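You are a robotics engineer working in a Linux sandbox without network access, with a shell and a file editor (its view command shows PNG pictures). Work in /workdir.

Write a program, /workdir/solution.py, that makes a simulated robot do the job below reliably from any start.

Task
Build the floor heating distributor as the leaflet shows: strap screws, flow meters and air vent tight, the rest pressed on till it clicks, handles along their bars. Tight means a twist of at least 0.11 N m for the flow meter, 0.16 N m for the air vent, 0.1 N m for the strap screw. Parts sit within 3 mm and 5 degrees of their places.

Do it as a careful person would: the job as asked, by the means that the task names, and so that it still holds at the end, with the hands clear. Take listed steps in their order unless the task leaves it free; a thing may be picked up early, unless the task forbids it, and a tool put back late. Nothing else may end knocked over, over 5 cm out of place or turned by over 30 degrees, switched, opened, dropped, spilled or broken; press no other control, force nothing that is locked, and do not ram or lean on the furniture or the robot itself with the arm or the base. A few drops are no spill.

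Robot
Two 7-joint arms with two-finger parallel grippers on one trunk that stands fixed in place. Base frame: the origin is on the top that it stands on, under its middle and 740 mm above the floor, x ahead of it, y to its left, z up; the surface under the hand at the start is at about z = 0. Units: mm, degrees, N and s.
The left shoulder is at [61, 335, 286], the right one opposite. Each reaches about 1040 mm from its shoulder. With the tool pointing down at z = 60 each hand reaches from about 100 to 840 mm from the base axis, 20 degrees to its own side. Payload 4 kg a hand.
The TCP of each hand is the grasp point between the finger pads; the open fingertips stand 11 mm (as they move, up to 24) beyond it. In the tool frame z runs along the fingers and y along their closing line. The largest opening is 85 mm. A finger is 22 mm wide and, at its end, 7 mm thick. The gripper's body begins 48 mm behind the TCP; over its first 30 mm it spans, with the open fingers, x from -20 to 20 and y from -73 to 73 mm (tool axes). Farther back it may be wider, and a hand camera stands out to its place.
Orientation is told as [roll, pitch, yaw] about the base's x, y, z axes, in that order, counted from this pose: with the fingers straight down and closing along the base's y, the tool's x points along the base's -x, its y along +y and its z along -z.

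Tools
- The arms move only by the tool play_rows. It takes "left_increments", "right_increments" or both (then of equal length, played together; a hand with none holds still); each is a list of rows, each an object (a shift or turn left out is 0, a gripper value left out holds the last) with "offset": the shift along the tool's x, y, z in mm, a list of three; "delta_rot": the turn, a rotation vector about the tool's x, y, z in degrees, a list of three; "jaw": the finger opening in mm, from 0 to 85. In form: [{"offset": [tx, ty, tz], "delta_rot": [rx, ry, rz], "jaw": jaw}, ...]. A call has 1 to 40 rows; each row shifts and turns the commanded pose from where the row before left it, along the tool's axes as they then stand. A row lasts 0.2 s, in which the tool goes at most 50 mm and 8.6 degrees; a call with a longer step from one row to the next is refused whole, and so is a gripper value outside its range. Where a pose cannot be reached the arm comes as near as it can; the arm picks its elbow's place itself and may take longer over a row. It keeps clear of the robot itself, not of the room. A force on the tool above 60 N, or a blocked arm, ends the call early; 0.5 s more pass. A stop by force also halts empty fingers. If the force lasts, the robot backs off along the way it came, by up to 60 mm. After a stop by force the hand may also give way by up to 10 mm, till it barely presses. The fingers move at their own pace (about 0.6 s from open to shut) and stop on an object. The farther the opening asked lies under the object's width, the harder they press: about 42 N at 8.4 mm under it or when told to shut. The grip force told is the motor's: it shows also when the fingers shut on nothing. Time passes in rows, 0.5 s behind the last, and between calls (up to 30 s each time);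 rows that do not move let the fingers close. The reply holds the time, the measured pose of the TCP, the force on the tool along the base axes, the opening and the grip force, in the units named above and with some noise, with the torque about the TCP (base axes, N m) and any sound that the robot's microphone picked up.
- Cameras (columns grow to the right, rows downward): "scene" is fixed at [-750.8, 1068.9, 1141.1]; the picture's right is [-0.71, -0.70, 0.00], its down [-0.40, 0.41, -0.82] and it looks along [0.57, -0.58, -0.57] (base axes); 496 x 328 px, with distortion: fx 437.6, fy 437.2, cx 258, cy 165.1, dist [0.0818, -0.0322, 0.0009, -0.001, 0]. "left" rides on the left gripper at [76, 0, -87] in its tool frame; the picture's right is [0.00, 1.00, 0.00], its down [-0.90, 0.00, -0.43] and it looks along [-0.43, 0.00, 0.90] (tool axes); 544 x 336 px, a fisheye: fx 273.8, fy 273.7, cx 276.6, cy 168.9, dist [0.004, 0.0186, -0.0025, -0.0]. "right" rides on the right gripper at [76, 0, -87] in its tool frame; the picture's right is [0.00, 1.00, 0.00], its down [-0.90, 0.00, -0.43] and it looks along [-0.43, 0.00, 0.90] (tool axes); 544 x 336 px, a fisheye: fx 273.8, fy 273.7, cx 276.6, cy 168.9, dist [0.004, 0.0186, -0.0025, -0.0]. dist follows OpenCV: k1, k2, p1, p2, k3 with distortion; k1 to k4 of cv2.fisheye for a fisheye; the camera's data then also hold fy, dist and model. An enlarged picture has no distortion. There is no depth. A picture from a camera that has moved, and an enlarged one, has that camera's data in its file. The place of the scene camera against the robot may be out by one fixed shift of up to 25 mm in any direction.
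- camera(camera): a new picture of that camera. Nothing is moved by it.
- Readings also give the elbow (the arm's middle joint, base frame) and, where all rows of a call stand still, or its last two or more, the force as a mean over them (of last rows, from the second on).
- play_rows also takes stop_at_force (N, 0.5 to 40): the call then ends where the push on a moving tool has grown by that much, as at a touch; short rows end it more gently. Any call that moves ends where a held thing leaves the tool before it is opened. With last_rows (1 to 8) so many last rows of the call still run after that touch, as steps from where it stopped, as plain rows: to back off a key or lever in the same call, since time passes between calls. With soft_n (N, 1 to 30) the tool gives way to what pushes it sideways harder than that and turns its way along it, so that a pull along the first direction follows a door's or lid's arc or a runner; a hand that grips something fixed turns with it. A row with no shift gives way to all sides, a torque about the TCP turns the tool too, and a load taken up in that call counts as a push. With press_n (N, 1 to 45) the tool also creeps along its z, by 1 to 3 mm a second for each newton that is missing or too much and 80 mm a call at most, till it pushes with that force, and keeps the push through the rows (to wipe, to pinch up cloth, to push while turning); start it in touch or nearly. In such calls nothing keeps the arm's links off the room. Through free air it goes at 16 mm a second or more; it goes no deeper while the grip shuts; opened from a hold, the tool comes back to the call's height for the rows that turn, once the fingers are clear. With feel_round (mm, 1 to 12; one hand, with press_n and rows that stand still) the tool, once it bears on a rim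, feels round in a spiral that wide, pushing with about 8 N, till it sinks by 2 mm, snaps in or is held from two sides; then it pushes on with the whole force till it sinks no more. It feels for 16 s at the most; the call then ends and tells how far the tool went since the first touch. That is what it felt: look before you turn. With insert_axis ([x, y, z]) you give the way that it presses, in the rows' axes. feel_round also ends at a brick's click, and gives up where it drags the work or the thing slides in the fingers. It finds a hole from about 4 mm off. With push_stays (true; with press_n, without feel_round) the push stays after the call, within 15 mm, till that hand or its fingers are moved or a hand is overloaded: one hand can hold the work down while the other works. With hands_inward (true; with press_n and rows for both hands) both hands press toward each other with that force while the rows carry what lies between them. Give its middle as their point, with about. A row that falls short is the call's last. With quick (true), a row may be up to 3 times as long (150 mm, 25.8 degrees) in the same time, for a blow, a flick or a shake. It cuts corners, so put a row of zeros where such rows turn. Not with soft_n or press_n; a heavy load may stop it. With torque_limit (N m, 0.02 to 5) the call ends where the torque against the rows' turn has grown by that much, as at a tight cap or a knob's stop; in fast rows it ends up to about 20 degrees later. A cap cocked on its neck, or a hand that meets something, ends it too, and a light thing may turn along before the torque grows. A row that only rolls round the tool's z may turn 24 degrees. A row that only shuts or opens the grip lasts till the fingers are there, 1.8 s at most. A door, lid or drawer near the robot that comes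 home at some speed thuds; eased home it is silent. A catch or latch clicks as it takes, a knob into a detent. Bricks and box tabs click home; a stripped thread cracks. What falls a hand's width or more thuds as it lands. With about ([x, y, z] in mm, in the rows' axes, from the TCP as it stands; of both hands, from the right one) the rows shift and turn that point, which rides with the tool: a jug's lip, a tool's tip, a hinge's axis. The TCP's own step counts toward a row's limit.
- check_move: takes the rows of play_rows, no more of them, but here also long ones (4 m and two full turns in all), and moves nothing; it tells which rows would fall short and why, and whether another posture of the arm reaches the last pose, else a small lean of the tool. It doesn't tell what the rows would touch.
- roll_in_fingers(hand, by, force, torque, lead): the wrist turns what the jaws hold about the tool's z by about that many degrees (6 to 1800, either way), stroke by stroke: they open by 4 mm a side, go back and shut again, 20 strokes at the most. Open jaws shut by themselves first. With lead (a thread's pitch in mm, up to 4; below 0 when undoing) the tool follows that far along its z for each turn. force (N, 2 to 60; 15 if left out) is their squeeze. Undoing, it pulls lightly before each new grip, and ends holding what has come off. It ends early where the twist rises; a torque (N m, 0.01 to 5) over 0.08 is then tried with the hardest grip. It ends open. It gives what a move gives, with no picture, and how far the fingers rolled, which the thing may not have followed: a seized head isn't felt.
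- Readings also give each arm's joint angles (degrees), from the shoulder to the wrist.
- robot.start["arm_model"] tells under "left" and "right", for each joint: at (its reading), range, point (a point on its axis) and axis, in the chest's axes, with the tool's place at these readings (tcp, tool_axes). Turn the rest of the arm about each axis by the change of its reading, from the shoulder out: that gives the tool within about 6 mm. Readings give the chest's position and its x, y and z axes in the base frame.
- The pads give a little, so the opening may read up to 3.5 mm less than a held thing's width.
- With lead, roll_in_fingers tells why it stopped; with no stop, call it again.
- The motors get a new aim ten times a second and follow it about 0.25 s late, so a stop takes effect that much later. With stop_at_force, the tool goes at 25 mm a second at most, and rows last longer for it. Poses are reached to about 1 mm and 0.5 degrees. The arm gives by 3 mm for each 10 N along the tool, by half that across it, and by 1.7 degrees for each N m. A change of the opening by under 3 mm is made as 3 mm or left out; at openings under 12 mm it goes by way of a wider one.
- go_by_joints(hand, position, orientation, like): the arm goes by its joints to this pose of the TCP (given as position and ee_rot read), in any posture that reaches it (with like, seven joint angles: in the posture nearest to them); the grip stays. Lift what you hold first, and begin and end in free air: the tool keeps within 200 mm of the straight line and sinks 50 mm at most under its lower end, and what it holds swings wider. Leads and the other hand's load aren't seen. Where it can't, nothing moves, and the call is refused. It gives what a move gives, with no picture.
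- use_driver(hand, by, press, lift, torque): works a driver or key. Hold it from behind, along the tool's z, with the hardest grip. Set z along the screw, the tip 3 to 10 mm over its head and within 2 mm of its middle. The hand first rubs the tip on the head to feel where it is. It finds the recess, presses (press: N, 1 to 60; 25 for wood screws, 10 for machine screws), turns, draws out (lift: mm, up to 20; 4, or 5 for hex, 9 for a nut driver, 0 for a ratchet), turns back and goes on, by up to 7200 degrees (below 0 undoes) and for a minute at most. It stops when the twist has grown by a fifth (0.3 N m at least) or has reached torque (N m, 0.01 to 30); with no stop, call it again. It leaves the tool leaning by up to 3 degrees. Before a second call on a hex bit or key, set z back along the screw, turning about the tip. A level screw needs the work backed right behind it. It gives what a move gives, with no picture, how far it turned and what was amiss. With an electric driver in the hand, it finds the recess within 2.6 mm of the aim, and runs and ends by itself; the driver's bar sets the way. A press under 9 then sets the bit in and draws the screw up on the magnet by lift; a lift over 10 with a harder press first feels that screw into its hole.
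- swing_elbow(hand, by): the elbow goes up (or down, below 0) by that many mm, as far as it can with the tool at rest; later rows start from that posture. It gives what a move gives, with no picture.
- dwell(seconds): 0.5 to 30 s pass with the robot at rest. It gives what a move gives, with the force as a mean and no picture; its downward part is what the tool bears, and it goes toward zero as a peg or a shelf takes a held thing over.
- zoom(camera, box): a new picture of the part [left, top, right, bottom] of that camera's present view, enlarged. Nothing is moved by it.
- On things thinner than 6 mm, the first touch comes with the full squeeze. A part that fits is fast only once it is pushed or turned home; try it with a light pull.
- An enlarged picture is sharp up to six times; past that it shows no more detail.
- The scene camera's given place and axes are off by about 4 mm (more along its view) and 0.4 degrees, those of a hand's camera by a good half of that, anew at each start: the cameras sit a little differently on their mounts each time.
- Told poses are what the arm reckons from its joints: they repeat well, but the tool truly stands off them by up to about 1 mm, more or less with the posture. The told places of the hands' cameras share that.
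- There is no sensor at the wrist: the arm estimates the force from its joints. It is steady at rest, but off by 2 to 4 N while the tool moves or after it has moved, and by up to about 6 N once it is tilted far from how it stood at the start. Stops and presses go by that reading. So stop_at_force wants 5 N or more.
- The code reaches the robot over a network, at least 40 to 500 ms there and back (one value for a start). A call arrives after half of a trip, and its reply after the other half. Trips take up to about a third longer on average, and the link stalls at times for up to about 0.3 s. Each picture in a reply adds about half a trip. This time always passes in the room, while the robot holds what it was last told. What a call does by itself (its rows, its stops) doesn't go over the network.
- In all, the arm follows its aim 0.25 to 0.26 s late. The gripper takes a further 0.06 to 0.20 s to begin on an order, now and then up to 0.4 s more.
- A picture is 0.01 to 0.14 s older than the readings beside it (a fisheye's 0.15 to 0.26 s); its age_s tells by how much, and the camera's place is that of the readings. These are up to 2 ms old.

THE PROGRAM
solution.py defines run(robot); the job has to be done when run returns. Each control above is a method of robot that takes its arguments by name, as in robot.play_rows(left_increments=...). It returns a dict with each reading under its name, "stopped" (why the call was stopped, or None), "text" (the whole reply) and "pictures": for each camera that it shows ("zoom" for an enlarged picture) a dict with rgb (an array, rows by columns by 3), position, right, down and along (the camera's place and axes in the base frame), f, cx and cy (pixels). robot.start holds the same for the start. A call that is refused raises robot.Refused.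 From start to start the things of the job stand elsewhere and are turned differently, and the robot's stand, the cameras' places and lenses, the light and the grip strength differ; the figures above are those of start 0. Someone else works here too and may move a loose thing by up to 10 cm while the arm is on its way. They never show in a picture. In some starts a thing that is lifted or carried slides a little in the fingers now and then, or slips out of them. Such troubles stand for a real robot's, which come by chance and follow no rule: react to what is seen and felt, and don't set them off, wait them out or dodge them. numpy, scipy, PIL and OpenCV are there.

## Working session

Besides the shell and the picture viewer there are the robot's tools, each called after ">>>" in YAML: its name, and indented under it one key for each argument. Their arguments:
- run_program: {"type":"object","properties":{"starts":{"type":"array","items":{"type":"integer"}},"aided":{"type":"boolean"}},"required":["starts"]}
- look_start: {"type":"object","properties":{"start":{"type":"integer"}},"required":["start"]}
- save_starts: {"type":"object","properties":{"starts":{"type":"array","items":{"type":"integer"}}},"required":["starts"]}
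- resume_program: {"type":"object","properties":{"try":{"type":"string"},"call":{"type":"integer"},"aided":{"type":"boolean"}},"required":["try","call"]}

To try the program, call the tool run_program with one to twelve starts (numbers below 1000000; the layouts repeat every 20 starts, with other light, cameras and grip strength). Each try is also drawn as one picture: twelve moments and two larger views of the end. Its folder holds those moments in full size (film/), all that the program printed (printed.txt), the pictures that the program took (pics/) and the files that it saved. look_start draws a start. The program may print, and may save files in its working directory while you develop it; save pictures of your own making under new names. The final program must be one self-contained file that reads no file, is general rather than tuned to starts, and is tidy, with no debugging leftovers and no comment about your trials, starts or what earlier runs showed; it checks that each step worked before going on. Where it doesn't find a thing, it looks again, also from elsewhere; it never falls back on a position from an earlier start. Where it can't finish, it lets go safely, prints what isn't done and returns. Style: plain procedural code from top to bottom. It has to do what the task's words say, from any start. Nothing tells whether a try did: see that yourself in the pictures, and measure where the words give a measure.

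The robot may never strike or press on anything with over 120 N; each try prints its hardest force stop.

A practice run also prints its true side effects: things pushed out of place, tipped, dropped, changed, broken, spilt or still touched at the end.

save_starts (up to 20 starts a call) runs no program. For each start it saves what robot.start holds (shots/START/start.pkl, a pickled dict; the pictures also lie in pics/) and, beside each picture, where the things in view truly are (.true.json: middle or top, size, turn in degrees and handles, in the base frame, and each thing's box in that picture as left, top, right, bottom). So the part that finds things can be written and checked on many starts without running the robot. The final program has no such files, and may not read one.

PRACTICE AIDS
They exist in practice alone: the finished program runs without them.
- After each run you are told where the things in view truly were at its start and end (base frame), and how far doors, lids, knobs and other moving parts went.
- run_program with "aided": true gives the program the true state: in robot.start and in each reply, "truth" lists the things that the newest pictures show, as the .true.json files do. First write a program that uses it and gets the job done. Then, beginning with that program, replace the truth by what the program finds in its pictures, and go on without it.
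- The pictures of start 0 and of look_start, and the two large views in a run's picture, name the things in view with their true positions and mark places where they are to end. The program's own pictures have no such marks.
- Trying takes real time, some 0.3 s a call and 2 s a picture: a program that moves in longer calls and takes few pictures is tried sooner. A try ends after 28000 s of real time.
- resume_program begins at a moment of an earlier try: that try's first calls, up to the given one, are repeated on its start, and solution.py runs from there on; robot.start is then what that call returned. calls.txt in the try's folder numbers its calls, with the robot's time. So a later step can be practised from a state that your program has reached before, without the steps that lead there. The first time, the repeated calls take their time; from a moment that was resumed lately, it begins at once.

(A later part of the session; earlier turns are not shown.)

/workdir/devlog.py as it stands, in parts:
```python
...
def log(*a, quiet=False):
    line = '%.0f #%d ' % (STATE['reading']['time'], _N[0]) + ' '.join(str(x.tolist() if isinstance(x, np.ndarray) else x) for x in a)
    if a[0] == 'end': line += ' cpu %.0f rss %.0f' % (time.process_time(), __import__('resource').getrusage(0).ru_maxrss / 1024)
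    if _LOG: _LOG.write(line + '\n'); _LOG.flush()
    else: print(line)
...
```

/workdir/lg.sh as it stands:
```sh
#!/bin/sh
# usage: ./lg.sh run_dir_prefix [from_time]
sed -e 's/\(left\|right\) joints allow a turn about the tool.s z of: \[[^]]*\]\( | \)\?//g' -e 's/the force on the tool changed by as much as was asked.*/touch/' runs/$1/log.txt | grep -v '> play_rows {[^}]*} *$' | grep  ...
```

>>> run_program:
  starts: [1000,1001,1002,1003,1004,1005,1006,1007,1008,1009,1010,1011]
  aided: false

```text
start 1000: the program ran to its end; ended at 3023 s after 1275 calls; force stops 0; side effects: none; picture: runs/047_start1000/film.png
truly, at the start (base frame, mm): flow bar middle [175.0, 99.0, 36.0], turned -61.0 degrees; return bar middle [346.0, -275.0, 42.0], turned 0.0 degrees; bracket strap middle [428.0, 118.0, 8.0], turned -110.0 degrees; bracket strap middle [482.0, -115.0, 8.0], turned 8.0 degrees; flow meter middle [241.0, 284.0, 10.0], turned -1.0 degrees; flow meter middle [315.0, 339.0, 10.0], turned 84.0 degrees; flow meter middle [283.0, 422.0, 10.0], turned -78.0 degrees; lock ring middle [444.0, 500.0, 8.0], turned -90.0 degrees; lock ring middle [305.0, 520.0, 8.0], turned -89.0 degrees; lock ring middle [512.0, 243.0, 8.0], turned -26.0 degrees; valve actuator middle [433.0, -357.0, 20.0], turned 13.0 degrees; valve actuator middle [314.0, -391.0, 20.0], turned -123.0 degrees; valve actuator middle [285.0, -467.0, 20.0], turned -40.0 degrees; red valve handle middle [552.0, 415.0, 11.0], turned 56.0 degrees; blue valve handle middle [235.0, -347.0, 11.0], turned 152.0 degrees; strap screw middle [210.0, 392.0, 4.0], turned 113.0 degrees
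truly, at the end (base frame, mm): flow bar middle [372.0, -32.0, 56.0], turned -90.0 degrees; return bar middle [269.0, -31.0, 56.0], turned -90.0 degrees; bracket strap middle [319.0, 52.0, 72.0], turned -90.0 degrees; bracket strap middle [321.0, -132.0, 72.0], turned 90.0 degrees; flow meter middle [372.0, 9.0, 107.0], turned 13.0 degrees; flow meter middle [372.0, -41.0, 107.0], turned 139.0 degrees; flow meter middle [372.0, -91.0, 107.0], turned -43.0 degrees; lock ring middle [372.0, -41.0, 96.0], turned 165.0 degrees; lock ring middle [372.0, -91.0, 96.0], turned 164.0 degrees; lock ring middle [372.0, 9.0, 96.0], turned -91.0 degrees; valve actuator middle [269.0, 10.0, 102.0], turned 30.0 degrees; valve actuator middle [269.0, -40.0, 102.0], turned -164.0 degrees; valve actuator middle [269.0, -90.0, 102.0], turned 18.0 degrees; red valve handle middle [372.0, 101.0, 95.0], turned -90.0 degrees; blue valve handle middle [269.0, 102.0, 95.0], turned 90.0 degrees; strap screw middle [320.0, 52.0, 74.0], turned 80.0 degrees
the fingers shut to 0 mm on the strap; trying again
the distributor is built

start 1001: the program ran to its end; ended at 3406 s after 1378 calls; force stops 0; side effects: none; picture: runs/047_start1001/film.png
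truly, at the start (base frame, mm): flow bar middle [346.0, 395.0, 42.0], turned 0.0 degrees; return bar middle [312.0, -6.0, 31.0], turned 177.0 degrees; bracket strap middle [490.0, 235.0, 8.0], turned 2.0 degrees; bracket strap middle [475.0, 73.0, 8.0], turned -6.0 degrees; flow meter middle [439.0, 335.0, 10.0], turned 86.0 degrees; flow meter middle [353.0, 564.0, 10.0], turned 34.0 degrees; flow meter middle [126.0, 409.0, 10.0], turned -160.0 degrees; lock ring middle [242.0, 621.0, 8.0], turned -128.0 degrees; lock ring middle [321.0, 630.0, 8.0], turned -119.0 degrees; lock ring middle [170.0, 590.0, 8.0], turned -56.0 degrees; valve actuator middle [366.0, -181.0, 20.0], turned 63.0 degrees; valve actuator middle [158.0, 144.0, 20.0], turned -71.0 degrees; valve actuator middle [233.0, -374.0, 20.0], turned 38.0 degrees; red valve handle middle [648.0, 473.0, 11.0], turned -76.0 degrees; blue valve handle middle [270.0, -268.0, 11.0], turned -69.0 degrees; strap screw middle [349.0, 343.0, 4.0], turned -48.0 degrees
truly, at the end (base frame, mm): flow bar middle [372.0, 170.0, 56.0], turned -90.0 degrees; return bar middle [269.0, 169.0, 56.0], turned -90.0 degrees; bracket strap middle [320.0, 253.0, 72.0], turned 90.0 degrees; bracket strap middle [321.0, 68.0, 72.0], turned 91.0 degrees; flow meter middle [372.0, 211.0, 107.0], turned -80.0 degrees; flow meter middle [372.0, 111.0, 107.0], turned 119.0 degrees; flow meter middle [372.0, 161.0, 107.0], turned -1.0 degrees; lock ring middle [372.0, 111.0, 96.0], turned 88.0 degrees; lock ring middle [372.0, 211.0, 96.0], turned 115.0 degrees; lock ring middle [372.0, 161.0, 96.0], turned 163.0 degrees; valve actuator middle [269.0, 160.0, 102.0], turned 29.0 degrees; valve actuator middle [269.0, 210.0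, 102.0], turned -119.0 degrees; valve actuator middle [269.0, 110.0, 102.0], turned -105.0 degrees; red valve handle middle [372.0, 303.0, 95.0], turned 90.0 degrees; blue valve handle middle [269.0, 302.0, 95.0], turned 90.0 degrees; strap screw middle [320.0, 68.0, 74.0], turned -92.0 degrees
the right hand was stopped in row 2 (right hand): the held thing left the tool; the commanded pose is now the measured one; trying again
the lock ring has moved; trying again
the lock ring is not where it was; trying again
the distributor is built

start 1002: the program ran to its end; ended at 3305 s after 1505 calls; force stops 0; side effects: none; picture: runs/047_start1002/film.png
truly, at the start (base frame, mm): flow bar middle [381.0, 390.0, 20.0], turned 160.0 degrees; return bar middle [346.0, -175.0, 42.0], turned 0.0 degrees; bracket strap middle [487.0, 171.0, 8.0], turned -4.0 degrees; bracket strap middle [131.0, 79.0, 8.0], turned 154.0 degrees; flow meter middle [300.0, 256.0, 10.0], turned 60.0 degrees; flow meter middle [440.0, 153.0, 10.0], turned 71.0 degrees; flow meter middle [310.0, 581.0, 10.0], turned 18.0 degrees; lock ring middle [321.0, 510.0, 8.0], turned -65.0 degrees; lock ring middle [207.0, 83.0, 8.0], turned 111.0 degrees; lock ring middle [415.0, 466.0, 8.0], turned 13.0 degrees; valve actuator middle [313.0, -353.0, 20.0], turned -65.0 degrees; valve actuator middle [285.0, -256.0, 20.0], turned 112.0 degrees; valve actuator middle [394.0, -323.0, 20.0], turned -66.0 degrees; red valve handle middle [192.0, 201.0, 11.0], turned -138.0 degrees; blue valve handle middle [201.0, -449.0, 11.0], turned 79.0 degrees; strap screw middle [294.0, 527.0, 4.0], turned 52.0 degrees
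truly, at the end (base frame, mm): flow bar middle [372.0, 69.0, 56.0], turned -90.0 degrees; return bar middle [268.0, 69.0, 56.0], turned -90.0 degrees; bracket strap middle [319.0, 152.0, 72.0], turned 90.0 degrees; bracket strap middle [319.0, -32.0, 72.0], turned 90.0 degrees; flow meter middle [372.0, 60.0, 107.0], turned -153.0 degrees; flow meter middle [372.0, 110.0, 107.0], turned -26.0 degrees; flow meter middle [372.0, 10.0, 107.0], turned 123.0 degrees; lock ring middle [372.0, 10.0, 96.0], turned -173.0 degrees; lock ring middle [372.0, 110.0, 96.0], turned -172.0 degrees; lock ring middle [372.0, 60.0, 96.0], turned -76.0 degrees; valve actuator middle [268.0, 10.0, 102.0], turned 30.0 degrees; valve actuator middle [268.0, 110.0, 102.0], turned -24.0 degrees; valve actuator middle [268.0, 60.0, 102.0], turned 44.0 degrees; red valve handle middle [372.0, 202.0, 95.0], turned 90.0 degrees; blue valve handle middle [268.0, 202.0, 95.0], turned -90.0 degrees; strap screw middle [320.0, 152.0, 74.0], turned 98.0 degrees
the left hand was stopped (left hand): the held thing left the tool; the commanded pose is now the measured one; trying again
the right hand has no free way; trying again
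the right hand has no free way; trying again
the right hand has no free way; trying again
the flow meter has slipped; trying again
the distributor is built

start 1003: the program ran to its end; ended at 2929 s after 1260 calls; force stops 0; side effects: none; picture: runs/047_start1003/film.png
truly, at the start (base frame, mm): flow bar middle [324.0, 284.0, 42.0], turned 1.0 degrees; return bar middle [346.0, -175.0, 42.0], turned 0.0 degrees; bracket strap middle [609.0, 376.0, 8.0], turned -155.0 degrees; bracket strap middle [577.0, -277.0, 8.0], turned -89.0 degrees; flow meter middle [440.0, 547.0, 10.0], turned 47.0 degrees; flow meter middle [301.0, 623.0, 10.0], turned 76.0 degrees; flow meter middle [485.0, 354.0, 10.0], turned 92.0 degrees; lock ring middle [133.0, 492.0, 8.0], turned -138.0 degrees; lock ring middle [515.0, 552.0, 8.0], turned -90.0 degrees; lock ring middle [335.0, 482.0, 8.0], turned 42.0 degrees; valve actuator middle [198.0, -1.0, 20.0], turned 78.0 degrees; valve actuator middle [184.0, -75.0, 20.0], turned -176.0 degrees; valve actuator middle [279.0, -318.0, 20.0], turned -99.0 degrees; red valve handle middle [252.0, 486.0, 11.0], turned -153.0 degrees; blue valve handle middle [133.0, -61.0, 11.0], turned -69.0 degrees; strap screw middle [533.0, 417.0, 4.0], turned 173.0 degrees
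truly, at the end (base frame, mm): flow bar middle [372.0, 68.0, 56.0], turned -90.0 degrees; return bar middle [269.0, 69.0, 56.0], turned -90.0 degrees; bracket strap middle [320.0, 152.0, 72.0], turned -90.0 degrees; bracket strap middle [319.0, -33.0, 72.0], turned -90.0 degrees; flow meter middle [372.0, 59.0, 107.0], turned 123.0 degrees; flow meter middle [372.0, 9.0, 107.0], turned 137.0 degrees; flow meter middle [372.0, 109.0, 107.0], turned -94.0 degrees; lock ring middle [372.0, 59.0, 96.0], turned 87.0 degrees; lock ring middle [372.0, 9.0, 96.0], turned 148.0 degrees; lock ring middle [372.0, 109.0, 96.0], turned -80.0 degrees; valve actuator middle [269.0, 110.0, 102.0], turned 36.0 degrees; valve actuator middle [269.0, 60.0, 102.0], turned -90.0 degrees; valve actuator middle [269.0, 10.0, 102.0], turned 146.0 degrees; red valve handle middle [372.0, 201.0, 95.0], turned 90.0 degrees; blue valve handle middle [269.0, 202.0, 95.0], turned -90.0 degrees; strap screw middle [320.0, 152.0, 74.0], turned -59.0 degrees
the distributor is built

start 1004: the program ran to its end; ended at 3494 s after 1350 calls; force stops 0; side effects: none; picture: runs/047_start1004/film.png
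truly, at the start (base frame, mm): flow bar middle [348.0, 344.0, 26.0], turned -2.0 degrees; return bar middle [346.0, -75.0, 42.0], turned 0.0 degrees; bracket strap middle [449.0, 168.0, 8.0], turned 6.0 degrees; bracket strap middle [140.0, 72.0, 8.0], turned -51.0 degrees; flow meter middle [205.0, 219.0, 10.0], turned 102.0 degrees; flow meter middle [468.0, 611.0, 10.0], turned -72.0 degrees; flow meter middle [361.0, 639.0, 10.0], turned 0.0 degrees; lock ring middle [167.0, 439.0, 8.0], turned 3.0 degrees; lock ring middle [470.0, 450.0, 8.0], turned -147.0 degrees; lock ring middle [143.0, 217.0, 8.0], turned 45.0 degrees; valve actuator middle [63.0, -167.0, 20.0], turned -161.0 degrees; valve actuator middle [78.0, -79.0, 20.0], turned 146.0 degrees; valve actuator middle [442.0, -195.0, 20.0], turned -49.0 degrees; red valve handle middle [126.0, 611.0, 11.0], turned 113.0 degrees; blue valve handle middle [203.0, -248.0, 11.0], turned -155.0 degrees; strap screw middle [344.0, 507.0, 4.0], turned -73.0 degrees
truly, at the end (base frame, mm): flow bar middle [372.0, 168.0, 56.0], turned -90.0 degrees; return bar middle [269.0, 170.0, 56.0], turned -90.0 degrees; bracket strap middle [319.0, 68.0, 72.0], turned 89.0 degrees; bracket strap middle [321.0, 252.0, 72.0], turned 90.0 degrees; flow meter middle [372.0, 209.0, 107.0], turned -49.0 degrees; flow meter middle [372.0, 159.0, 107.0], turned -29.0 degrees; flow meter middle [372.0, 109.0, 107.0], turned 151.0 degrees; lock ring middle [372.0, 109.0, 96.0], turned -105.0 degrees; lock ring middle [372.0, 159.0, 96.0], turned 131.0 degrees; lock ring middle [372.0, 209.0, 96.0], turned 58.0 degrees; valve actuator middle [269.0, 161.0, 102.0], turned 150.0 degrees; valve actuator middle [269.0, 211.0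, 102.0], turned -15.0 degrees; valve actuator middle [269.0, 111.0, 102.0], turned 31.0 degrees; red valve handle middle [372.0, 301.0, 95.0], turned -90.0 degrees; strap screw middle [320.0, 68.0, 74.0], turned 111.0 degrees; strap screw middle [320.0, 252.0, 74.0], turned 6.0 degrees
the distributor is built

start 1005: the program ran to its end; ended at 2101 s after 1350 calls; force stops 0; side effects: none; picture: runs/047_start1005/film.png
truly, at the start (base frame, mm): flow bar middle [346.0, 95.0, 42.0], turned 0.0 degrees; return bar middle [346.0, -375.0, 42.0], turned 0.0 degrees; bracket strap middle [573.0, 237.0, 8.0], turned -72.0 degrees; bracket strap middle [473.0, -178.0, 8.0], turned -21.0 degrees; flow meter middle [152.0, -161.0, 10.0], turned 56.0 degrees; flow meter middle [364.0, 302.0, 10.0], turned 72.0 degrees; flow meter middle [482.0, -79.0, 10.0], turned -112.0 degrees; lock ring middle [317.0, 158.0, 8.0], turned -11.0 degrees; lock ring middle [534.0, 349.0, 8.0], turned -129.0 degrees; lock ring middle [472.0, 0.0, 8.0], turned -41.0 degrees; valve actuator middle [44.0, -472.0, 20.0], turned 178.0 degrees; valve actuator middle [116.0, -84.0, 20.0], turned 161.0 degrees; valve actuator middle [366.0, -571.0, 20.0], turned -66.0 degrees; red valve handle middle [253.0, 340.0, 11.0], turned -11.0 degrees; blue valve handle middle [254.0, -474.0, 11.0], turned -93.0 degrees; strap screw middle [391.0, 180.0, 4.0], turned -20.0 degrees
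truly, at the end (base frame, mm): flow bar middle [372.0, -130.0, 56.0], turned -90.0 degrees; return bar middle [268.0, -130.0, 56.0], turned -90.0 degrees; bracket strap middle [321.0, -48.0, 78.0], turned -89.0 degrees; bracket strap middle [319.0, -232.0, 73.0], turned -90.0 degrees; flow meter middle [152.0, -161.0, 10.0], turned 56.0 degrees; flow meter middle [368.0, 300.0, 10.0], turned -4.0 degrees; flow meter middle [486.0, -81.0, 10.0], turned -37.0 degrees; lock ring middle [317.0, 158.0, 8.0], turned -11.0 degrees; lock ring middle [534.0, 349.0, 8.0], turned -129.0 degrees; lock ring middle [472.0, 0.0, 8.0], turned -41.0 degrees; valve actuator middle [44.0, -472.0, 20.0], turned 178.0 degrees; valve actuator middle [116.0, -84.0, 20.0], turned 161.0 degrees; valve actuator middle [366.0, -571.0, 20.0], turned -66.0 degrees; red valve handle middle [253.0, 340.0, 11.0], turned -11.0 degrees; blue valve handle middle [254.0, -474.0, 11.0], turned -93.0 degrees; strap screw middle [391.0, 180.0, 4.0], turned -20.0 degrees
the strap is not home; trying again
the strap has moved; trying again
the strap is not where it was; trying again
no strap was found; trying again
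no strap was found; trying again
no strap was found; trying again
no strap was found; trying again
stopping, since no strap was found
not done: strap, screw, screw, flow meter, flow meter, flow meter, lock ring, lock ring, lock ring, actuator, actuator, actuator, thermometer, air vent, cap, blue handle, red handle

start 1006: the program ran to its end; ended at 3086 s after 1366 calls; force stops 0; side effects: none; picture: runs/047_start1006/film.png
truly, at the start (base frame, mm): flow bar middle [211.0, 453.0, 36.0], turned 1.0 degrees; return bar middle [346.0, -75.0, 42.0], turned 0.0 degrees; bracket strap middle [489.0, 223.0, 8.0], turned 0.0 degrees; bracket strap middle [430.0, 47.0, 8.0], turned 161.0 degrees; flow meter middle [437.0, 695.0, 10.0], turned 53.0 degrees; flow meter middle [136.0, 266.0, 10.0], turned 16.0 degrees; flow meter middle [468.0, 472.0, 10.0], turned -33.0 degrees; lock ring middle [293.0, 639.0, 8.0], turned 100.0 degrees; lock ring middle [213.0, 398.0, 8.0], turned 2.0 degrees; lock ring middle [538.0, 530.0, 8.0], turned -87.0 degrees; valve actuator middle [431.0, -151.0, 20.0], turned -168.0 degrees; valve actuator middle [263.0, -169.0, 20.0], turned -138.0 degrees; valve actuator middle [204.0, 19.0, 20.0], turned -98.0 degrees; red valve handle middle [175.0, 706.0, 11.0], turned -2.0 degrees; blue valve handle middle [367.0, -251.0, 11.0], turned -5.0 degrees; strap screw middle [277.0, 579.0, 4.0], turned -35.0 degrees
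truly, at the end (base frame, mm): flow bar middle [372.0, 168.0, 56.0], turned -90.0 degrees; return bar middle [269.0, 169.0, 56.0], turned -90.0 degrees; bracket strap middle [321.0, 252.0, 72.0], turned 90.0 degrees; bracket strap middle [319.0, 68.0, 72.0], turned 90.0 degrees; flow meter middle [372.0, 109.0, 107.0], turned 145.0 degrees; flow meter middle [372.0, 209.0, 107.0], turned -56.0 degrees; flow meter middle [372.0, 159.0, 107.0], turned 34.0 degrees; lock ring middle [372.0, 109.0, 96.0], turned -32.0 degrees; lock ring middle [372.0, 209.0, 96.0], turned 12.0 degrees; lock ring middle [372.0, 159.0, 96.0], turned 169.0 degrees; valve actuator middle [269.0, 110.0, 102.0], turned -155.0 degrees; valve actuator middle [269.0, 160.0, 102.0], turned 149.0 degrees; valve actuator middle [269.0, 210.0, 102.0], turned 34.0 degrees; red valve handle middle [372.0, 301.0, 95.0], turned -90.0 degrees; blue valve handle middle [268.0, 302.0, 95.0], turned 90.0 degrees; strap screw middle [320.0, 252.0, 74.0], turned 142.0 degrees
the left hand was stopped (left hand): the held thing left the tool; the commanded pose is now the measured one; trying again
the distributor is built

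start 1007: the program ran to its end; ended at 2846 s after 1250 calls; force stops 0; side effects: none; picture: runs/047_start1007/film.png
truly, at the start (base frame, mm): flow bar middle [346.0, 95.0, 42.0], turned 0.0 degrees; return bar middle [459.0, -413.0, 36.0], turned -170.0 degrees; bracket strap middle [455.0, -59.0, 8.0], turned 177.0 degrees; bracket strap middle [429.0, -269.0, 8.0], turned -33.0 degrees; flow meter middle [404.0, 414.0, 10.0], turned 96.0 degrees; flow meter middle [135.0, -91.0, 10.0], turned -62.0 degrees; flow meter middle [298.0, 273.0, 10.0], turned 74.0 degrees; lock ring middle [210.0, 23.0, 8.0], turned -127.0 degrees; lock ring middle [126.0, -20.0, 8.0], turned -31.0 degrees; lock ring middle [548.0, 124.0, 8.0], turned 14.0 degrees; valve actuator middle [152.0, -233.0, 20.0], turned 62.0 degrees; valve actuator middle [216.0, -541.0, 20.0], turned -123.0 degrees; valve actuator middle [325.0, -531.0, 20.0], turned 102.0 degrees; red valve handle middle [277.0, 196.0, 11.0], turned 34.0 degrees; blue valve handle middle [479.0, -552.0, 11.0], turned -160.0 degrees; strap screw middle [153.0, 43.0, 4.0], turned 106.0 degrees
truly, at the end (base frame, mm): flow bar middle [372.0, -132.0, 56.0], turned -90.0 degrees; return bar middle [269.0, -131.0, 56.0], turned -90.0 degrees; bracket strap middle [320.0, -48.0, 72.0], turned -90.0 degrees; bracket strap middle [321.0, -232.0, 72.0], turned -90.0 degrees; flow meter middle [372.0, -191.0, 107.0], turned 93.0 degrees; flow meter middle [372.0, -91.0, 107.0], turned 137.0 degrees; flow meter middle [372.0, -141.0, 107.0], turned 20.0 degrees; lock ring middle [372.0, -91.0, 96.0], turned 153.0 degrees; lock ring middle [372.0, -141.0, 96.0], turned -66.0 degrees; lock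 ring middle [372.0, -191.0, 96.0], turned 24.0 degrees; valve actuator middle [269.0, -90.0, 102.0], turned 136.0 degrees; valve actuator middle [269.0, -190.0, 102.0], turned 15.0 degrees; valve actuator middle [269.0, -140.0, 102.0], turned -149.0 degrees; red valve handle middle [372.0, 1.0, 95.0], turned 90.0 degrees; blue valve handle middle [269.0, 2.0, 95.0], turned -90.0 degrees; strap screw middle [320.0, -232.0, 74.0], turned 70.0 degrees
the distributor is built

start 1008: the program ran to its end; ended at 3203 s after 1411 calls; force stops 0; side effects: none; picture: runs/047_start1008/film.png
truly, at the start (base frame, mm): flow bar middle [203.0, -60.0, 36.0], turned -100.0 degrees; return bar middle [346.0, -375.0, 42.0], turned 0.0 degrees; bracket strap middle [489.0, -46.0, 8.0], turned 173.0 degrees; bracket strap middle [470.0, -259.0, 8.0], turned 0.0 degrees; flow meter middle [424.0, 60.0, 10.0], turned -121.0 degrees; flow meter middle [352.0, 192.0, 10.0], turned 160.0 degrees; flow meter middle [369.0, 412.0, 10.0], turned -14.0 degrees; lock ring middle [438.0, 4.0, 8.0], turned -151.0 degrees; lock ring middle [582.0, 195.0, 8.0], turned 44.0 degrees; lock ring middle [74.0, 52.0, 8.0], turned -21.0 degrees; valve actuator middle [265.0, -469.0, 20.0], turned 69.0 degrees; valve actuator middle [186.0, -446.0, 20.0], turned 166.0 degrees; valve actuator middle [556.0, -517.0, 20.0], turned -42.0 degrees; red valve handle middle [303.0, 332.0, 11.0], turned -133.0 degrees; blue valve handle middle [467.0, -520.0, 11.0], turned -104.0 degrees; strap screw middle [179.0, 147.0, 4.0], turned 98.0 degrees
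truly, at the end (base frame, mm): flow bar middle [372.0, -131.0, 56.0], turned -90.0 degrees; return bar middle [269.0, -132.0, 56.0], turned -90.0 degrees; bracket strap middle [320.0, -48.0, 72.0], turned 90.0 degrees; bracket strap middle [320.0, -232.0, 72.0], turned -90.0 degrees; flow meter middle [372.0, -90.0, 107.0], turned -65.0 degrees; flow meter middle [372.0, -140.0, 107.0], turned -29.0 degrees; flow meter middle [372.0, -190.0, 107.0], turned 122.0 degrees; lock ring middle [372.0, -90.0, 96.0], turned 115.0 degrees; lock ring middle [372.0, -190.0, 96.0], turned -20.0 degrees; lock ring middle [372.0, -140.0, 96.0], turned -9.0 degrees; valve actuator middle [269.0, -141.0, 102.0], turned -157.0 degrees; valve actuator middle [269.0, -91.0, 102.0], turned -150.0 degrees; valve actuator middle [269.0, -191.0, 102.0], turned 10.0 degrees; red valve handle middle [372.0, 2.0, 95.0], turned -90.0 degrees; blue valve handle middle [269.0, 1.0, 95.0], turned 90.0 degrees; strap screw middle [320.0, -232.0, 74.0], turned -132.0 degrees
the return bar has slid in the fingers; trying again
the strap did not go onto its seat; trying again
the strap did not go onto its seat; trying again
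the strap did not go onto its seat; trying again
the fingers shut to 0 mm on the screw; trying again
the distributor is built

start 1009: the program ran to its end; ended at 3042 s after 1266 calls; force stops 0; side effects: none; picture: runs/047_start1009/film.png
truly, at the start (base frame, mm): flow bar middle [346.0, 95.0, 42.0], turned 0.0 degrees; return bar middle [346.0, -375.0, 42.0], turned 0.0 degrees; bracket strap middle [460.0, -59.0, 8.0], turned -172.0 degrees; bracket strap middle [459.0, -239.0, 8.0], turned 8.0 degrees; flow meter middle [349.0, 327.0, 10.0], turned 71.0 degrees; flow meter middle [596.0, 161.0, 10.0], turned -121.0 degrees; flow meter middle [323.0, 207.0, 10.0], turned 131.0 degrees; lock ring middle [168.0, -118.0, 8.0], turned 164.0 degrees; lock ring middle [249.0, 402.0, 8.0], turned -132.0 degrees; lock ring middle [8.0, 135.0, 8.0], turned 37.0 degrees; valve actuator middle [22.0, -421.0, 20.0], turned 52.0 degrees; valve actuator middle [237.0, -483.0, 20.0], turned 26.0 degrees; valve actuator middle [435.0, -448.0, 20.0], turned 19.0 degrees; red valve handle middle [220.0, 239.0, 11.0], turned -126.0 degrees; blue valve handle middle [338.0, -519.0, 11.0], turned -13.0 degrees; strap screw middle [519.0, 225.0, 4.0], turned 7.0 degrees
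truly, at the end (base frame, mm): flow bar middle [372.0, -132.0, 56.0], turned -90.0 degrees; return bar middle [269.0, -131.0, 56.0], turned -90.0 degrees; bracket strap middle [321.0, -48.0, 72.0], turned 90.0 degrees; bracket strap middle [320.0, -233.0, 72.0], turned -90.0 degrees; flow meter middle [372.0, -191.0, 107.0], turned 92.0 degrees; flow meter middle [372.0, -141.0, 107.0], turned -56.0 degrees; flow meter middle [372.0, -91.0, 107.0], turned -28.0 degrees; lock ring middle [372.0, -91.0, 96.0], turned 147.0 degrees; lock ring middle [372.0, -191.0, 96.0], turned -71.0 degrees; lock ring middle [372.0, -141.0, 96.0], turned 42.0 degrees; valve actuator middle [269.0, -190.0, 102.0], turned -161.0 degrees; valve actuator middle [269.0, -90.0, 102.0], turned -156.0 degrees; valve actuator middle [269.0, -140.0, 102.0], turned 29.0 degrees; red valve handle middle [372.0, 1.0, 95.0], turned -90.0 degrees; blue valve handle middle [269.0, 2.0, 95.0], turned 90.0 degrees; strap screw middle [320.0, -48.0, 74.0], turned 101.0 degrees
the distributor is built

start 1010: the program ran to its end; ended at 3003 s after 1284 calls; force stops 0; side effects: none; picture: runs/047_start1010/film.png
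truly, at the start (base frame, mm): flow bar middle [346.0, 195.0, 42.0], turned 0.0 degrees; return bar middle [346.0, -275.0, 42.0], turned 0.0 degrees; bracket strap middle [452.0, 71.0, 8.0], turned 0.0 degrees; bracket strap middle [227.0, 73.0, 9.0], turned -15.0 degrees; flow meter middle [216.0, 420.0, 10.0], turned 122.0 degrees; flow meter middle [574.0, 228.0, 10.0], turned -32.0 degrees; flow meter middle [257.0, 535.0, 10.0], turned 147.0 degrees; lock ring middle [459.0, 438.0, 8.0], turned 13.0 degrees; lock ring middle [149.0, 105.0, 8.0], turned 154.0 degrees; lock ring middle [148.0, 157.0, 8.0], turned 102.0 degrees; valve actuator middle [377.0, -433.0, 20.0], turned 79.0 degrees; valve actuator middle [191.0, -59.0, 20.0], turned 59.0 degrees; valve actuator middle [27.0, -237.0, 20.0], turned -17.0 degrees; red valve handle middle [296.0, 354.0, 11.0], turned 27.0 degrees; blue valve handle middle [73.0, -73.0, 11.0], turned -9.0 degrees; strap screw middle [406.0, 261.0, 4.0], turned -4.0 degrees
truly, at the end (base frame, mm): flow bar middle [372.0, -31.0, 56.0], turned -90.0 degrees; return bar middle [268.0, -31.0, 56.0], turned -90.0 degrees; bracket strap middle [320.0, -133.0, 72.0], turned 90.0 degrees; bracket strap middle [319.0, 52.0, 72.0], turned -90.0 degrees; flow meter middle [372.0, -40.0, 107.0], turned -14.0 degrees; flow meter middle [372.0, 10.0, 107.0], turned 124.0 degrees; flow meter middle [372.0, -90.0, 107.0], turned -55.0 degrees; lock ring middle [372.0, -90.0, 96.0], turned -75.0 degrees; lock ring middle [372.0, 10.0, 96.0], turned 154.0 degrees; lock ring middle [372.0, -40.0, 96.0], turned 107.0 degrees; valve actuator middle [268.0, -90.0, 102.0], turned -150.0 degrees; valve actuator middle [268.0, 10.0, 102.0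], turned -24.0 degrees; valve actuator middle [268.0, -40.0, 102.0], turned -34.0 degrees; red valve handle middle [372.0, 102.0, 95.0], turned -89.0 degrees; blue valve handle middle [268.0, 102.0, 95.0], turned 90.0 degrees; strap screw middle [320.0, -132.0, 74.0], turned 76.0 degrees
the distributor is built

start 1011: the program ran to its end; ended at 3103 s after 1269 calls; force stops 0; side effects: none; picture: runs/047_start1011/film.png
truly, at the start (base frame, mm): flow bar middle [346.0, 95.0, 42.0], turned 0.0 degrees; return bar middle [346.0, -375.0, 42.0], turned 0.0 degrees; bracket strap middle [488.0, -55.0, 8.0], turned -4.0 degrees; bracket strap middle [485.0, -253.0, 8.0], turned -7.0 degrees; flow meter middle [292.0, 206.0, 10.0], turned -20.0 degrees; flow meter middle [320.0, 319.0, 10.0], turned -113.0 degrees; flow meter middle [540.0, 319.0, 10.0], turned -150.0 degrees; lock ring middle [376.0, 227.0, 8.0], turned -121.0 degrees; lock ring middle [357.0, 152.0, 8.0], turned -161.0 degrees; lock ring middle [602.0, 115.0, 8.0], turned -42.0 degrees; valve actuator middle [267.0, -472.0, 20.0], turned -32.0 degrees; valve actuator middle [349.0, -445.0, 20.0], turned 165.0 degrees; valve actuator middle [525.0, -457.0, 20.0], turned 144.0 degrees; red valve handle middle [182.0, 351.0, 11.0], turned -36.0 degrees; blue valve handle middle [108.0, -454.0, 11.0], turned -88.0 degrees; strap screw middle [146.0, -40.0, 4.0], turned -159.0 degrees
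truly, at the end (base frame, mm): flow bar middle [372.0, -131.0, 56.0], turned -90.0 degrees; return bar middle [268.0, -131.0, 56.0], turned -90.0 degrees; bracket strap middle [319.0, -48.0, 72.0], turned -90.0 degrees; bracket strap middle [320.0, -232.0, 72.0], turned -90.0 degrees; flow meter middle [372.0, -90.0, 107.0], turned -162.0 degrees; flow meter middle [372.0, -140.0, 107.0], turned -57.0 degrees; flow meter middle [372.0, -190.0, 107.0], turned -56.0 degrees; lock ring middle [372.0, -190.0, 96.0], turned 179.0 degrees; lock ring middle [372.0, -90.0, 96.0], turned 151.0 degrees; lock ring middle [372.0, -140.0, 96.0], turned -48.0 degrees; valve actuator middle [268.0, -140.0, 102.0], turned 30.0 degrees; valve actuator middle [268.0, -90.0, 102.0], turned -150.0 degrees; valve actuator middle [268.0, -190.0, 102.0], turned -160.0 degrees; red valve handle middle [372.0, 2.0, 95.0], turned -90.0 degrees; strap screw middle [320.0, -232.0, 74.0], turned 1.0 degrees; strap screw middle [320.0, -48.0, 74.0], turned -40.0 degrees
the distributor is built
```

```bash
cd /workdir
W=170 ./lg.sh 047_start1005 480 900 | head -70
```

```text
485 #285   top return bar -0.2 force 36 snapped False
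485 #285 done return bar
497 #291   measure strap [472.9, -177.3, 7.5] 0.96 0.97 
497 #291 pick strap right [473.0, -177.0, 7.0] cost 0.1 tilt 0 True 0
502 #295   measure strap [472.9, -177.7, 7.5] 0.92 0.92 
509 #298   height strap -0.7
514 #301   grip right 18.2 of 18
517 #304   hold strap moved 1.6 edges 0.78 w 18.2 [-0.1, 0.3, -0.4][-0.0, 1.9, -0.0] 
525 #309   hold strap moved 1.8 edges 0.55 w 18.2 [1.3, -0.7, -0.4][0.0, -0.4, 0.0] 
525 #310   host plate [-0.4, 0.3] 0.73
532 #313   hook -1.1 [5.5, -0.2, -1.2] [-1.2, -68.6, 3.0]
535 #315   down strap [-0.5, -0.3, 1.3]
552 #316     > play_rows {'press_n': 10, 'feel_round': 2} the right tool went since the first touch: [-0.5, 0.4, -0.1]
553 #317   felt strap [-1.2, 0.5, 1.1]
567 #327   top strap -0.6 force 36 snapped False
567 #327 done strap
579 #334   measure strap [572.1, 238.0, 7.5] 0.96 0.96 
579 #334 pick strap left [572.0, 238.0, 7.0] cost 0.1 tilt 0 True 0
584 #338   measure strap [571.8, 237.8, 7.5] 0.93 0.91 
590 #341   height strap -1.0
596 #344   grip left 18.2 of 18
599 #347   hold strap moved 1.8 edges 0.67 w 18.2 [-1.2, -0.6, -0.2][0.0, 0.1, -0.0] 
605 #352   hold strap moved 1.3 edges 0.56 w 18.2 [-0.8, -0.1, 1.8][0.0, 1.2, -0.0] 
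605 #353   host plate [1.1, 1.5] 0.74
612 #356   hook -4.1 [2.9, 0.4, -1.1] [1.6, -65.6, 2.2]
615 #358   down strap [0.4, 0.2, 0.8]
628 #368   top strap 5.3 force 36 snapped False
640 #377   top strap 5.5 force 45 snapped False
652 #386   top strap 5.4 force 45 snapped False
652 #386 trouble the strap is not home
673 #397   measure strap [321.1, -47.4, 77.2] 0.68 0.65 
673 #397 pick strap right [321.0, -47.0, 77.0] cost 0.6 tilt 6 True 1
690 #404   measure strap [321.6, -48.7, 19.5] 0.16 0.65 
690 #404 trouble the strap has moved
709 #414   measure strap [321.6, -48.7, 19.5] 0.0 0.0 
709 #414 trouble the strap is not where it was
729 #423   sweep strap 2
765 #448 STRAY [-9.0, 0.0, -9.0, -0.0, -0.0, -0.0, 1.0] [47.0, -4.0, 0.0, 93.0, 4.0, 90.0, 95.0]
809 #484   sweep strap 16
819 #487 STRAY [-8.0, 0.0, -8.0, -0.0, 1.0, 0.0, -1.0] [1.0, 3.0, 1.0, 95.0, 5.0, 82.0, -30.0]
826 #489 STRAY [-10.0, 0.0, -11.0, -0.0, 0.0, 0.0, -1.0] [96.0, 1.0, 0.0, 89.0, 15.0, 90.0, -92.0]
```

View /workdir/runs/047_start1005/film.png

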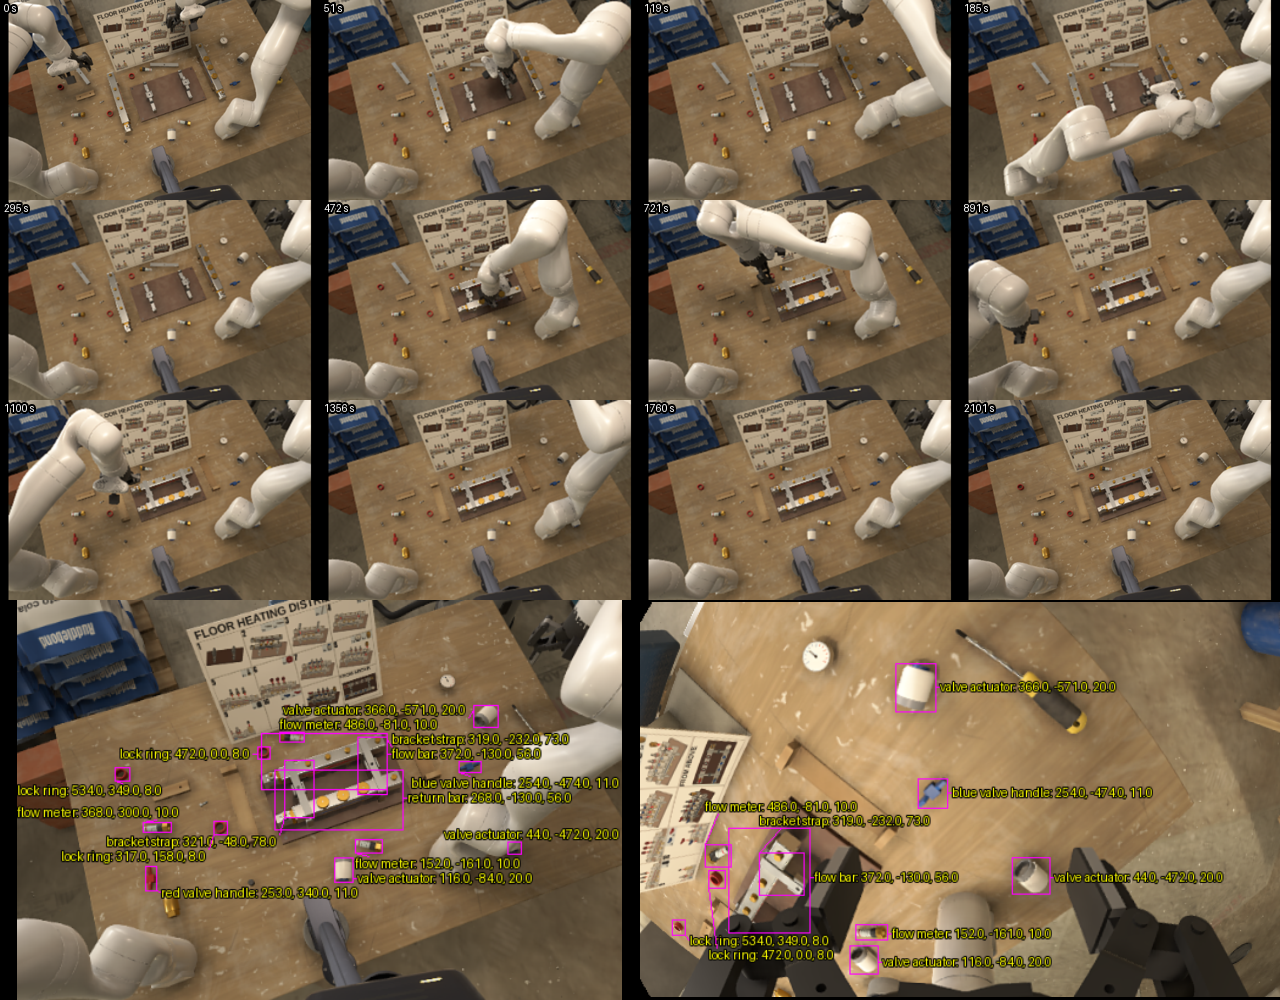

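```bash
cd /workdir; cat > tmp/straps.py <<'EOF'
import glob,re,sys
for f in sorted(sum((glob.glob(f'runs/{r}_*/log.txt') for r in sys.argv[1:]),[])):
    L=[l.rstrip() for l in open(f) if '> ' not in l[:16]]
    for i,l in enumerate(L):
        if '  hook' in l:
            host=[x for x in L[max(i-4,0):i] if 'host' in x]; hold=[x for x in L[max(i-6,0):i] if 'hold strap' in x]
            out=[]
            for x in L[i+1:i+14]:
                if 'down strap' in x: out.append('down'+x.split('strap')[1])
                if 'felt strap' in x: out.append('felt'+x.split('strap')[1])
                if 'top strap' in x: out.append('top'+x.split('strap')[1][:5])
                if 'trouble' in x: out.append('TROUBLE'); break
                if 'done' in x: break
            print(f[5:-8].replace('_start',':'),l.split()[1],host[-1].split('plate')[1][:13] if host else '',l.split('hook')[1],*out)
EOF
python tmp/straps.py 046 047 | sed 's/, /,/g' | cut -c1-170; grep -n "'strap'" src/a1_parts.py; ls runs/047_start1005 | grep -i "d03[5-9].*strap\|d04.*strap"
```

```text
046:400 #289  [-0.4,0.5]   -1.9 [-7.0,1.3,0.6] [1.5,-67.8,2.3] down [0.3,0.1,1.5] felt [0.3,0.6,1.3] top -0.3
046:400 #337  [0.2,-0.6]   -1.1 [6.2,-1.8,-4.6] [1.8,-68.6,2.8] down [0.3,0.8,4.1] felt [0.3,0.7,3.1] TROUBLE
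046:400 #399  [-0.1,0.4]   -2.6 [3.5,1.7,-0.7] [0.9,-67.1,2.4] down [-0.6,0.5,-0.2] top -0.3
046:403 #293  [-0.2,-0.2]  -2.8 [5.4,-0.4,-0.5] [-1.3,-66.9,1.9] down [-0.2,-0.0,0.8] top -0.3
046:403 #335  [0.5,1.0] 0  -1.7 [-6.3,-1.4,-1.2] [1.9,68.0,2.0] down [0.5,0.5,1.8] felt [-0.2,1.2,1.8] top -0.4
046:406 #332  [-0.3,0.4]   -2.1 [5.5,0.7,-4.0] [-1.7,-67.6,2.7] down [0.0,-0.6,-1.1] top -0.9
046:406 #373  [0.8,-0.1]   -0.8 [-8.8,2.1,-1.0] [2.3,68.9,2.1] down [-0.3,0.4,0.7] top -0.6
046:407 #354  [-0.9,-0.2]  -2.3 [6.7,-0.2,-0.5] [-1.7,-67.4,2.5] down [-0.5,-0.7,0.3] top -0.4
046:407 #392  [0.0,-0.4]   -2.2 [4.8,-0.5,-1.9] [1.7,-67.5,2.4] down [-0.5,-0.0,0.1] top -0.5
046:411 #327  [1.5,0.3] 0  -2.8 [6.5,-0.6,-2.2] [-1.8,-66.9,2.8] down [-0.4,-0.2,0.0] top -0.2
046:411 #364  [-0.3,0.3]   -2.3 [5.7,-0.2,-2.7] [1.8,-67.4,2.3] down [0.2,0.4,0.5] top -0.3
046:412 #308  [-0.1,0.2]   -2.4 [6.8,-1.2,0.7] [-1.5,-67.3,2.7] down [0.4,-0.0,0.7] top 0.1 
046:412 #348  [0.4,-0.0]   -1.9 [-5.2,-0.9,-1.8] [-1.1,-67.8,2.0] down [0.1,0.5,3.3] felt [-2.3,-0.2,1.9] top 0.1 
046:413 #285  [0.3,0.0] 0  -1.2 [-7.7,1.4,0.4] [2.1,-68.5,1.9] down [0.4,-0.3,1.6] felt [-2.3,-0.6,1.4] top -0.6
046:413 #327  [-0.1,-0.1]  -1.4 [-6.2,-1.3,1.9] [1.3,68.3,2.0] down [-0.6,0.7,4.2] felt [-0.8,1.3,2.2] TROUBLE
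046:413 #349  [-0.6,-0.1]  -2.0 [-3.5,0.1,-0.7] [1.7,67.7,2.3] down [-0.1,0.3,1.6] felt [0.0,-0.6,1.5] top -0.2
046:414 #313  [0.9,0.4] 0  -2.6 [3.4,0.0,0.6] [-1.7,-67.1,1.9] down [-0.3,-0.1,0.3] top -0.2
046:414 #539  [-0.7,-0.5]  -1.9 [9.0,-2.4,-2.6] [1.3,-67.8,2.9] down [0.1,0.7,3.8] felt [-0.9,0.1,0.8] top 0.1 
046:416 #308  [-0.4,0.2]   -2.1 [5.1,0.7,-1.3] [-1.5,-67.6,2.5] down [0.4,-0.2,0.2] top -0.5
046:416 #348  [0.4,0.1] 0  -1.7 [-7.0,2.6,-2.5] [-1.9,-68.0,1.9] down [-0.3,0.3,3.3] felt [-1.2,0.3,1.5] top -0.5
046:418 #290  [0.2,-0.0]   -1.1 [-5.5,1.1,1.0] [-2.0,68.6,2.2] down [0.8,0.1,1.4] felt [-1.1,0.8,1.5] top 0.1 
046:418 #336  [-0.0,0.5]   -2.2 [4.7,0.4,-2.0] [2.0,-67.5,2.3] down [0.3,1.2,4.1] felt [0.3,0.4,2.9] TROUBLE
046:418 #397  [0.1,-0.7]   -2.7 [5.8,1.0,0.1] [1.5,-67.0,2.4] down [-0.5,-0.1,1.2] felt [-0.7,0.8,0.9] top -0.1
046:505 #300  [-0.3,0.7]   -2.3 [6.3,-0.5,-0.2] [-1.9,-67.4,2.8] down [-0.5,-0.1,0.6] top -0.2
046:505 #340  [0.2,0.0] 0  -2.6 [5.5,0.8,-0.4] [2.0,-67.1,2.2] down [-0.2,-0.1,0.7] top -0.2
046:557 #298  [0.1,0.3] 0  -1.7 [-8.4,-0.3,-2.2] [1.9,-68.0,2.3] down [0.5,-0.6,2.8] felt [-0.4,0.0,2.7] TROUBLE
046:557 #321  [-0.3,0.3]   -1.8 [-7.0,1.0,-1.6] [1.2,-67.9,1.9] down [0.3,-0.2,0.9] top -0.2
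046:557 #360  [0.2,-0.5]   -1.9 [-7.7,-0.9,-2.5] [2.3,67.8,2.0] down [-0.3,0.8,3.3] felt [-2.0,-0.1,0.6] top -0.2
047:1000 #312  [0.0,0.1] 0  -1.4 [-3.9,1.6,-0.8] [-0.5,68.3,1.3] down [0.4,-0.0,2.1] felt [0.5,-0.6,1.7] top -0.3
047:1000 #358  [-0.5,-0.0]  -2.2 [8.1,0.5,-1.7] [2.3,-67.5,2.6] down [-0.2,0.5,1.6] felt [-0.5,0.8,1.4] top -0.1
047:1001 #326  [0.8,0.2] 0  -0.6 [-9.8,-1.2,-0.2] [1.3,-69.1,2.3] down [0.5,-0.7,1.4] felt [-1.2,-0.7,1.0] top -0.3
047:1001 #369  [-0.3,-0.3]  -2.3 [4.3,0.7,-0.8] [1.4,-67.4,3.1] down [-0.1,0.4,0.4] top -0.5
047:1002 #430  [-0.1,-0.7]  -2.2 [5.8,-2.4,-3.1] [-1.4,-67.5,2.6] down [0.3,-0.1,3.3] felt [1.6,0.0,1.1] top -0.1
047:1002 #475  [-0.4,0.8]   -1.5 [-6.6,1.5,-1.5] [-1.6,-68.2,2.1] down [0.7,0.6,3.0] felt [-1.5,-0.8,2.0] top -0.4
047:1003 #295  [0.3,0.8] 0  -2.2 [9.3,2.6,-2.7] [-1.3,-67.5,2.5] down [-0.6,0.2,0.6] top -0.6
047:1003 #337  [0.1,0.7] 0  -1.6 [-7.8,-1.1,-0.7] [1.9,68.1,2.2] down [0.4,0.2,1.4] felt [-1.3,0.9,1.5] top -0.2
047:1004 #317  [0.1,-0.0]   -2.1 [6.0,1.8,-3.2] [-1.4,-67.6,2.7] down [-0.4,-0.1,0.1] top -0.4
047:1004 #360  [-0.5,-0.1]  -2.9 [-3.0,1.0,-0.3] [-2.0,-66.8,2.1] down [0.0,0.8,1.6] felt [0.4,1.0,0.6] top -0.1
047:1005 #313  [-0.4,0.3]   -1.1 [5.5,-0.2,-1.2] [-1.2,-68.6,3.0] down [-0.5,-0.3,1.3] felt [-1.2,0.5,1.1] top -0.6
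047:1005 #356  [1.1,1.5] 0  -4.1 [2.9,0.4,-1.1] [1.6,-65.6,2.2] down [0.4,0.2,0.8] top 5.3  top 5.5  top 5.4  TROUBLE
047:1006 #318  [0.7,0.2] 0  -2.7 [6.0,-0.9,-2.5] [-1.3,-67.0,2.4] down [-0.1,-0.1,0.8] top -0.3
047:1006 #357  [-0.2,-0.7]  -1.6 [-5.9,0.7,1.8] [2.2,68.1,2.3] down [0.6,-0.1,1.1] felt [1.1,0.4,1.0] top -0.5
047:1007 #292  [-0.3,-0.1]  -2.6 [2.8,0.3,-0.7] [-1.4,-67.1,2.5] down [-0.1,-0.3,1.5] felt [0.2,-0.8,-0.3] top -0.0
047:1007 #336  [0.1,0.3] 0  -2.6 [-7.6,0.9,1.3] [-1.4,-67.1,2.2] down [0.6,0.4,1.9] felt [1.0,0.2,1.8] top -0.3
047:1008 #356  [-0.1,-0.4]  -0.8 [-6.8,3.7,-0.3] [2.0,-68.9,2.1] down [0.3,-0.2,1.7] felt [-0.9,-0.8,2.3] TROUBLE
047:1008 #378  [-0.3,-0.3]  -1.8 [-6.4,2.3,0.1] [2.0,-67.9,2.7] down [0.6,0.3,2.5] felt [0.3,1.0,2.8] TROUBLE
047:1008 #400  [0.0,0.0] 0  -1.5 [-6.8,2.8,0.3] [1.9,-68.2,2.7] down [0.5,0.3,2.9] felt [0.2,0.4,2.4] TROUBLE
047:1008 #457  [0.9,0.3] 0  -2.1 [-5.0,1.9,-1.0] [2.4,-67.6,0.9] down [0.0,-0.0,3.1] felt [-0.2,1.5,1.6] top -0.3
047:1008 #504  [-0.9,-0.5]  -2.0 [7.0,1.0,0.8] [1.9,-67.7,2.0] down [0.5,1.0,3.9] felt [0.0,-0.4,1.0] top -0.7
047:1009 #316  [-0.6,-0.6]  -1.1 [-7.8,1.1,-1.7] [2.2,-68.6,3.1] down [0.5,0.1,3.3] felt [-0.4,1.5,1.8] top -0.4
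047:1009 #357  [-0.1,0.5]   -0.7 [-7.0,1.7,-2.2] [-1.4,-69.0,2.1] down [-0.2,0.6,4.3] felt [-0.1,0.1,1.5] top -0.7
047:1010 #334  [-0.4,1.5]   -1.8 [-5.7,0.9,-1.0] [-1.8,67.9,2.5] down [0.5,-0.4,2.0] felt [0.6,-0.8,1.9] top -0.3
047:1010 #378  [1.1,-1.3]   -1.5 [-7.0,-1.1,0.6] [2.1,68.2,2.9] down [0.6,0.4,2.7] felt [-1.6,-1.0,1.7] top -0.2
047:1011 #300  [-0.1,-0.3]  -2.3 [6.1,2.7,-0.6] [-1.6,-67.4,2.5] down [-0.1,0.0,1.1] top -0.1
047:1011 #337  [0.3,0.4] 0  -2.5 [4.0,0.7,-1.5] [1.4,-67.2,2.2] down [-0.4,0.8,2.0] felt [-0.9,0.8,0.7] top -0.3
45:    'strap': [box((-9, 9), (-73, 73), (10.7, 14.9), 'steel'), disc(3.35, 14.9, 'any')] + [
79:    'strap': [(np.eye(4), 180), (turn(Y, 180), 180), ON_ITS_SIDE],
88:COUNTS = {'flow bar': 1, 'return bar': 1, 'strap': 2, 'screw': 2, 'flow meter': 3, 'lock ring': 3, 'actuator': 3,
90:SPINS = {**dict.fromkeys(COUNTS, 15), 'flow bar': 360, 'return bar': 360, 'strap': 180, 'red handle': 180,
d0352_023_h_strap.jpg
d0353_024_t_strap.jpg
d0397_025_m_strap.jpg
d0404_026_m_strap.jpg
d0414_027_m_strap.jpg
```

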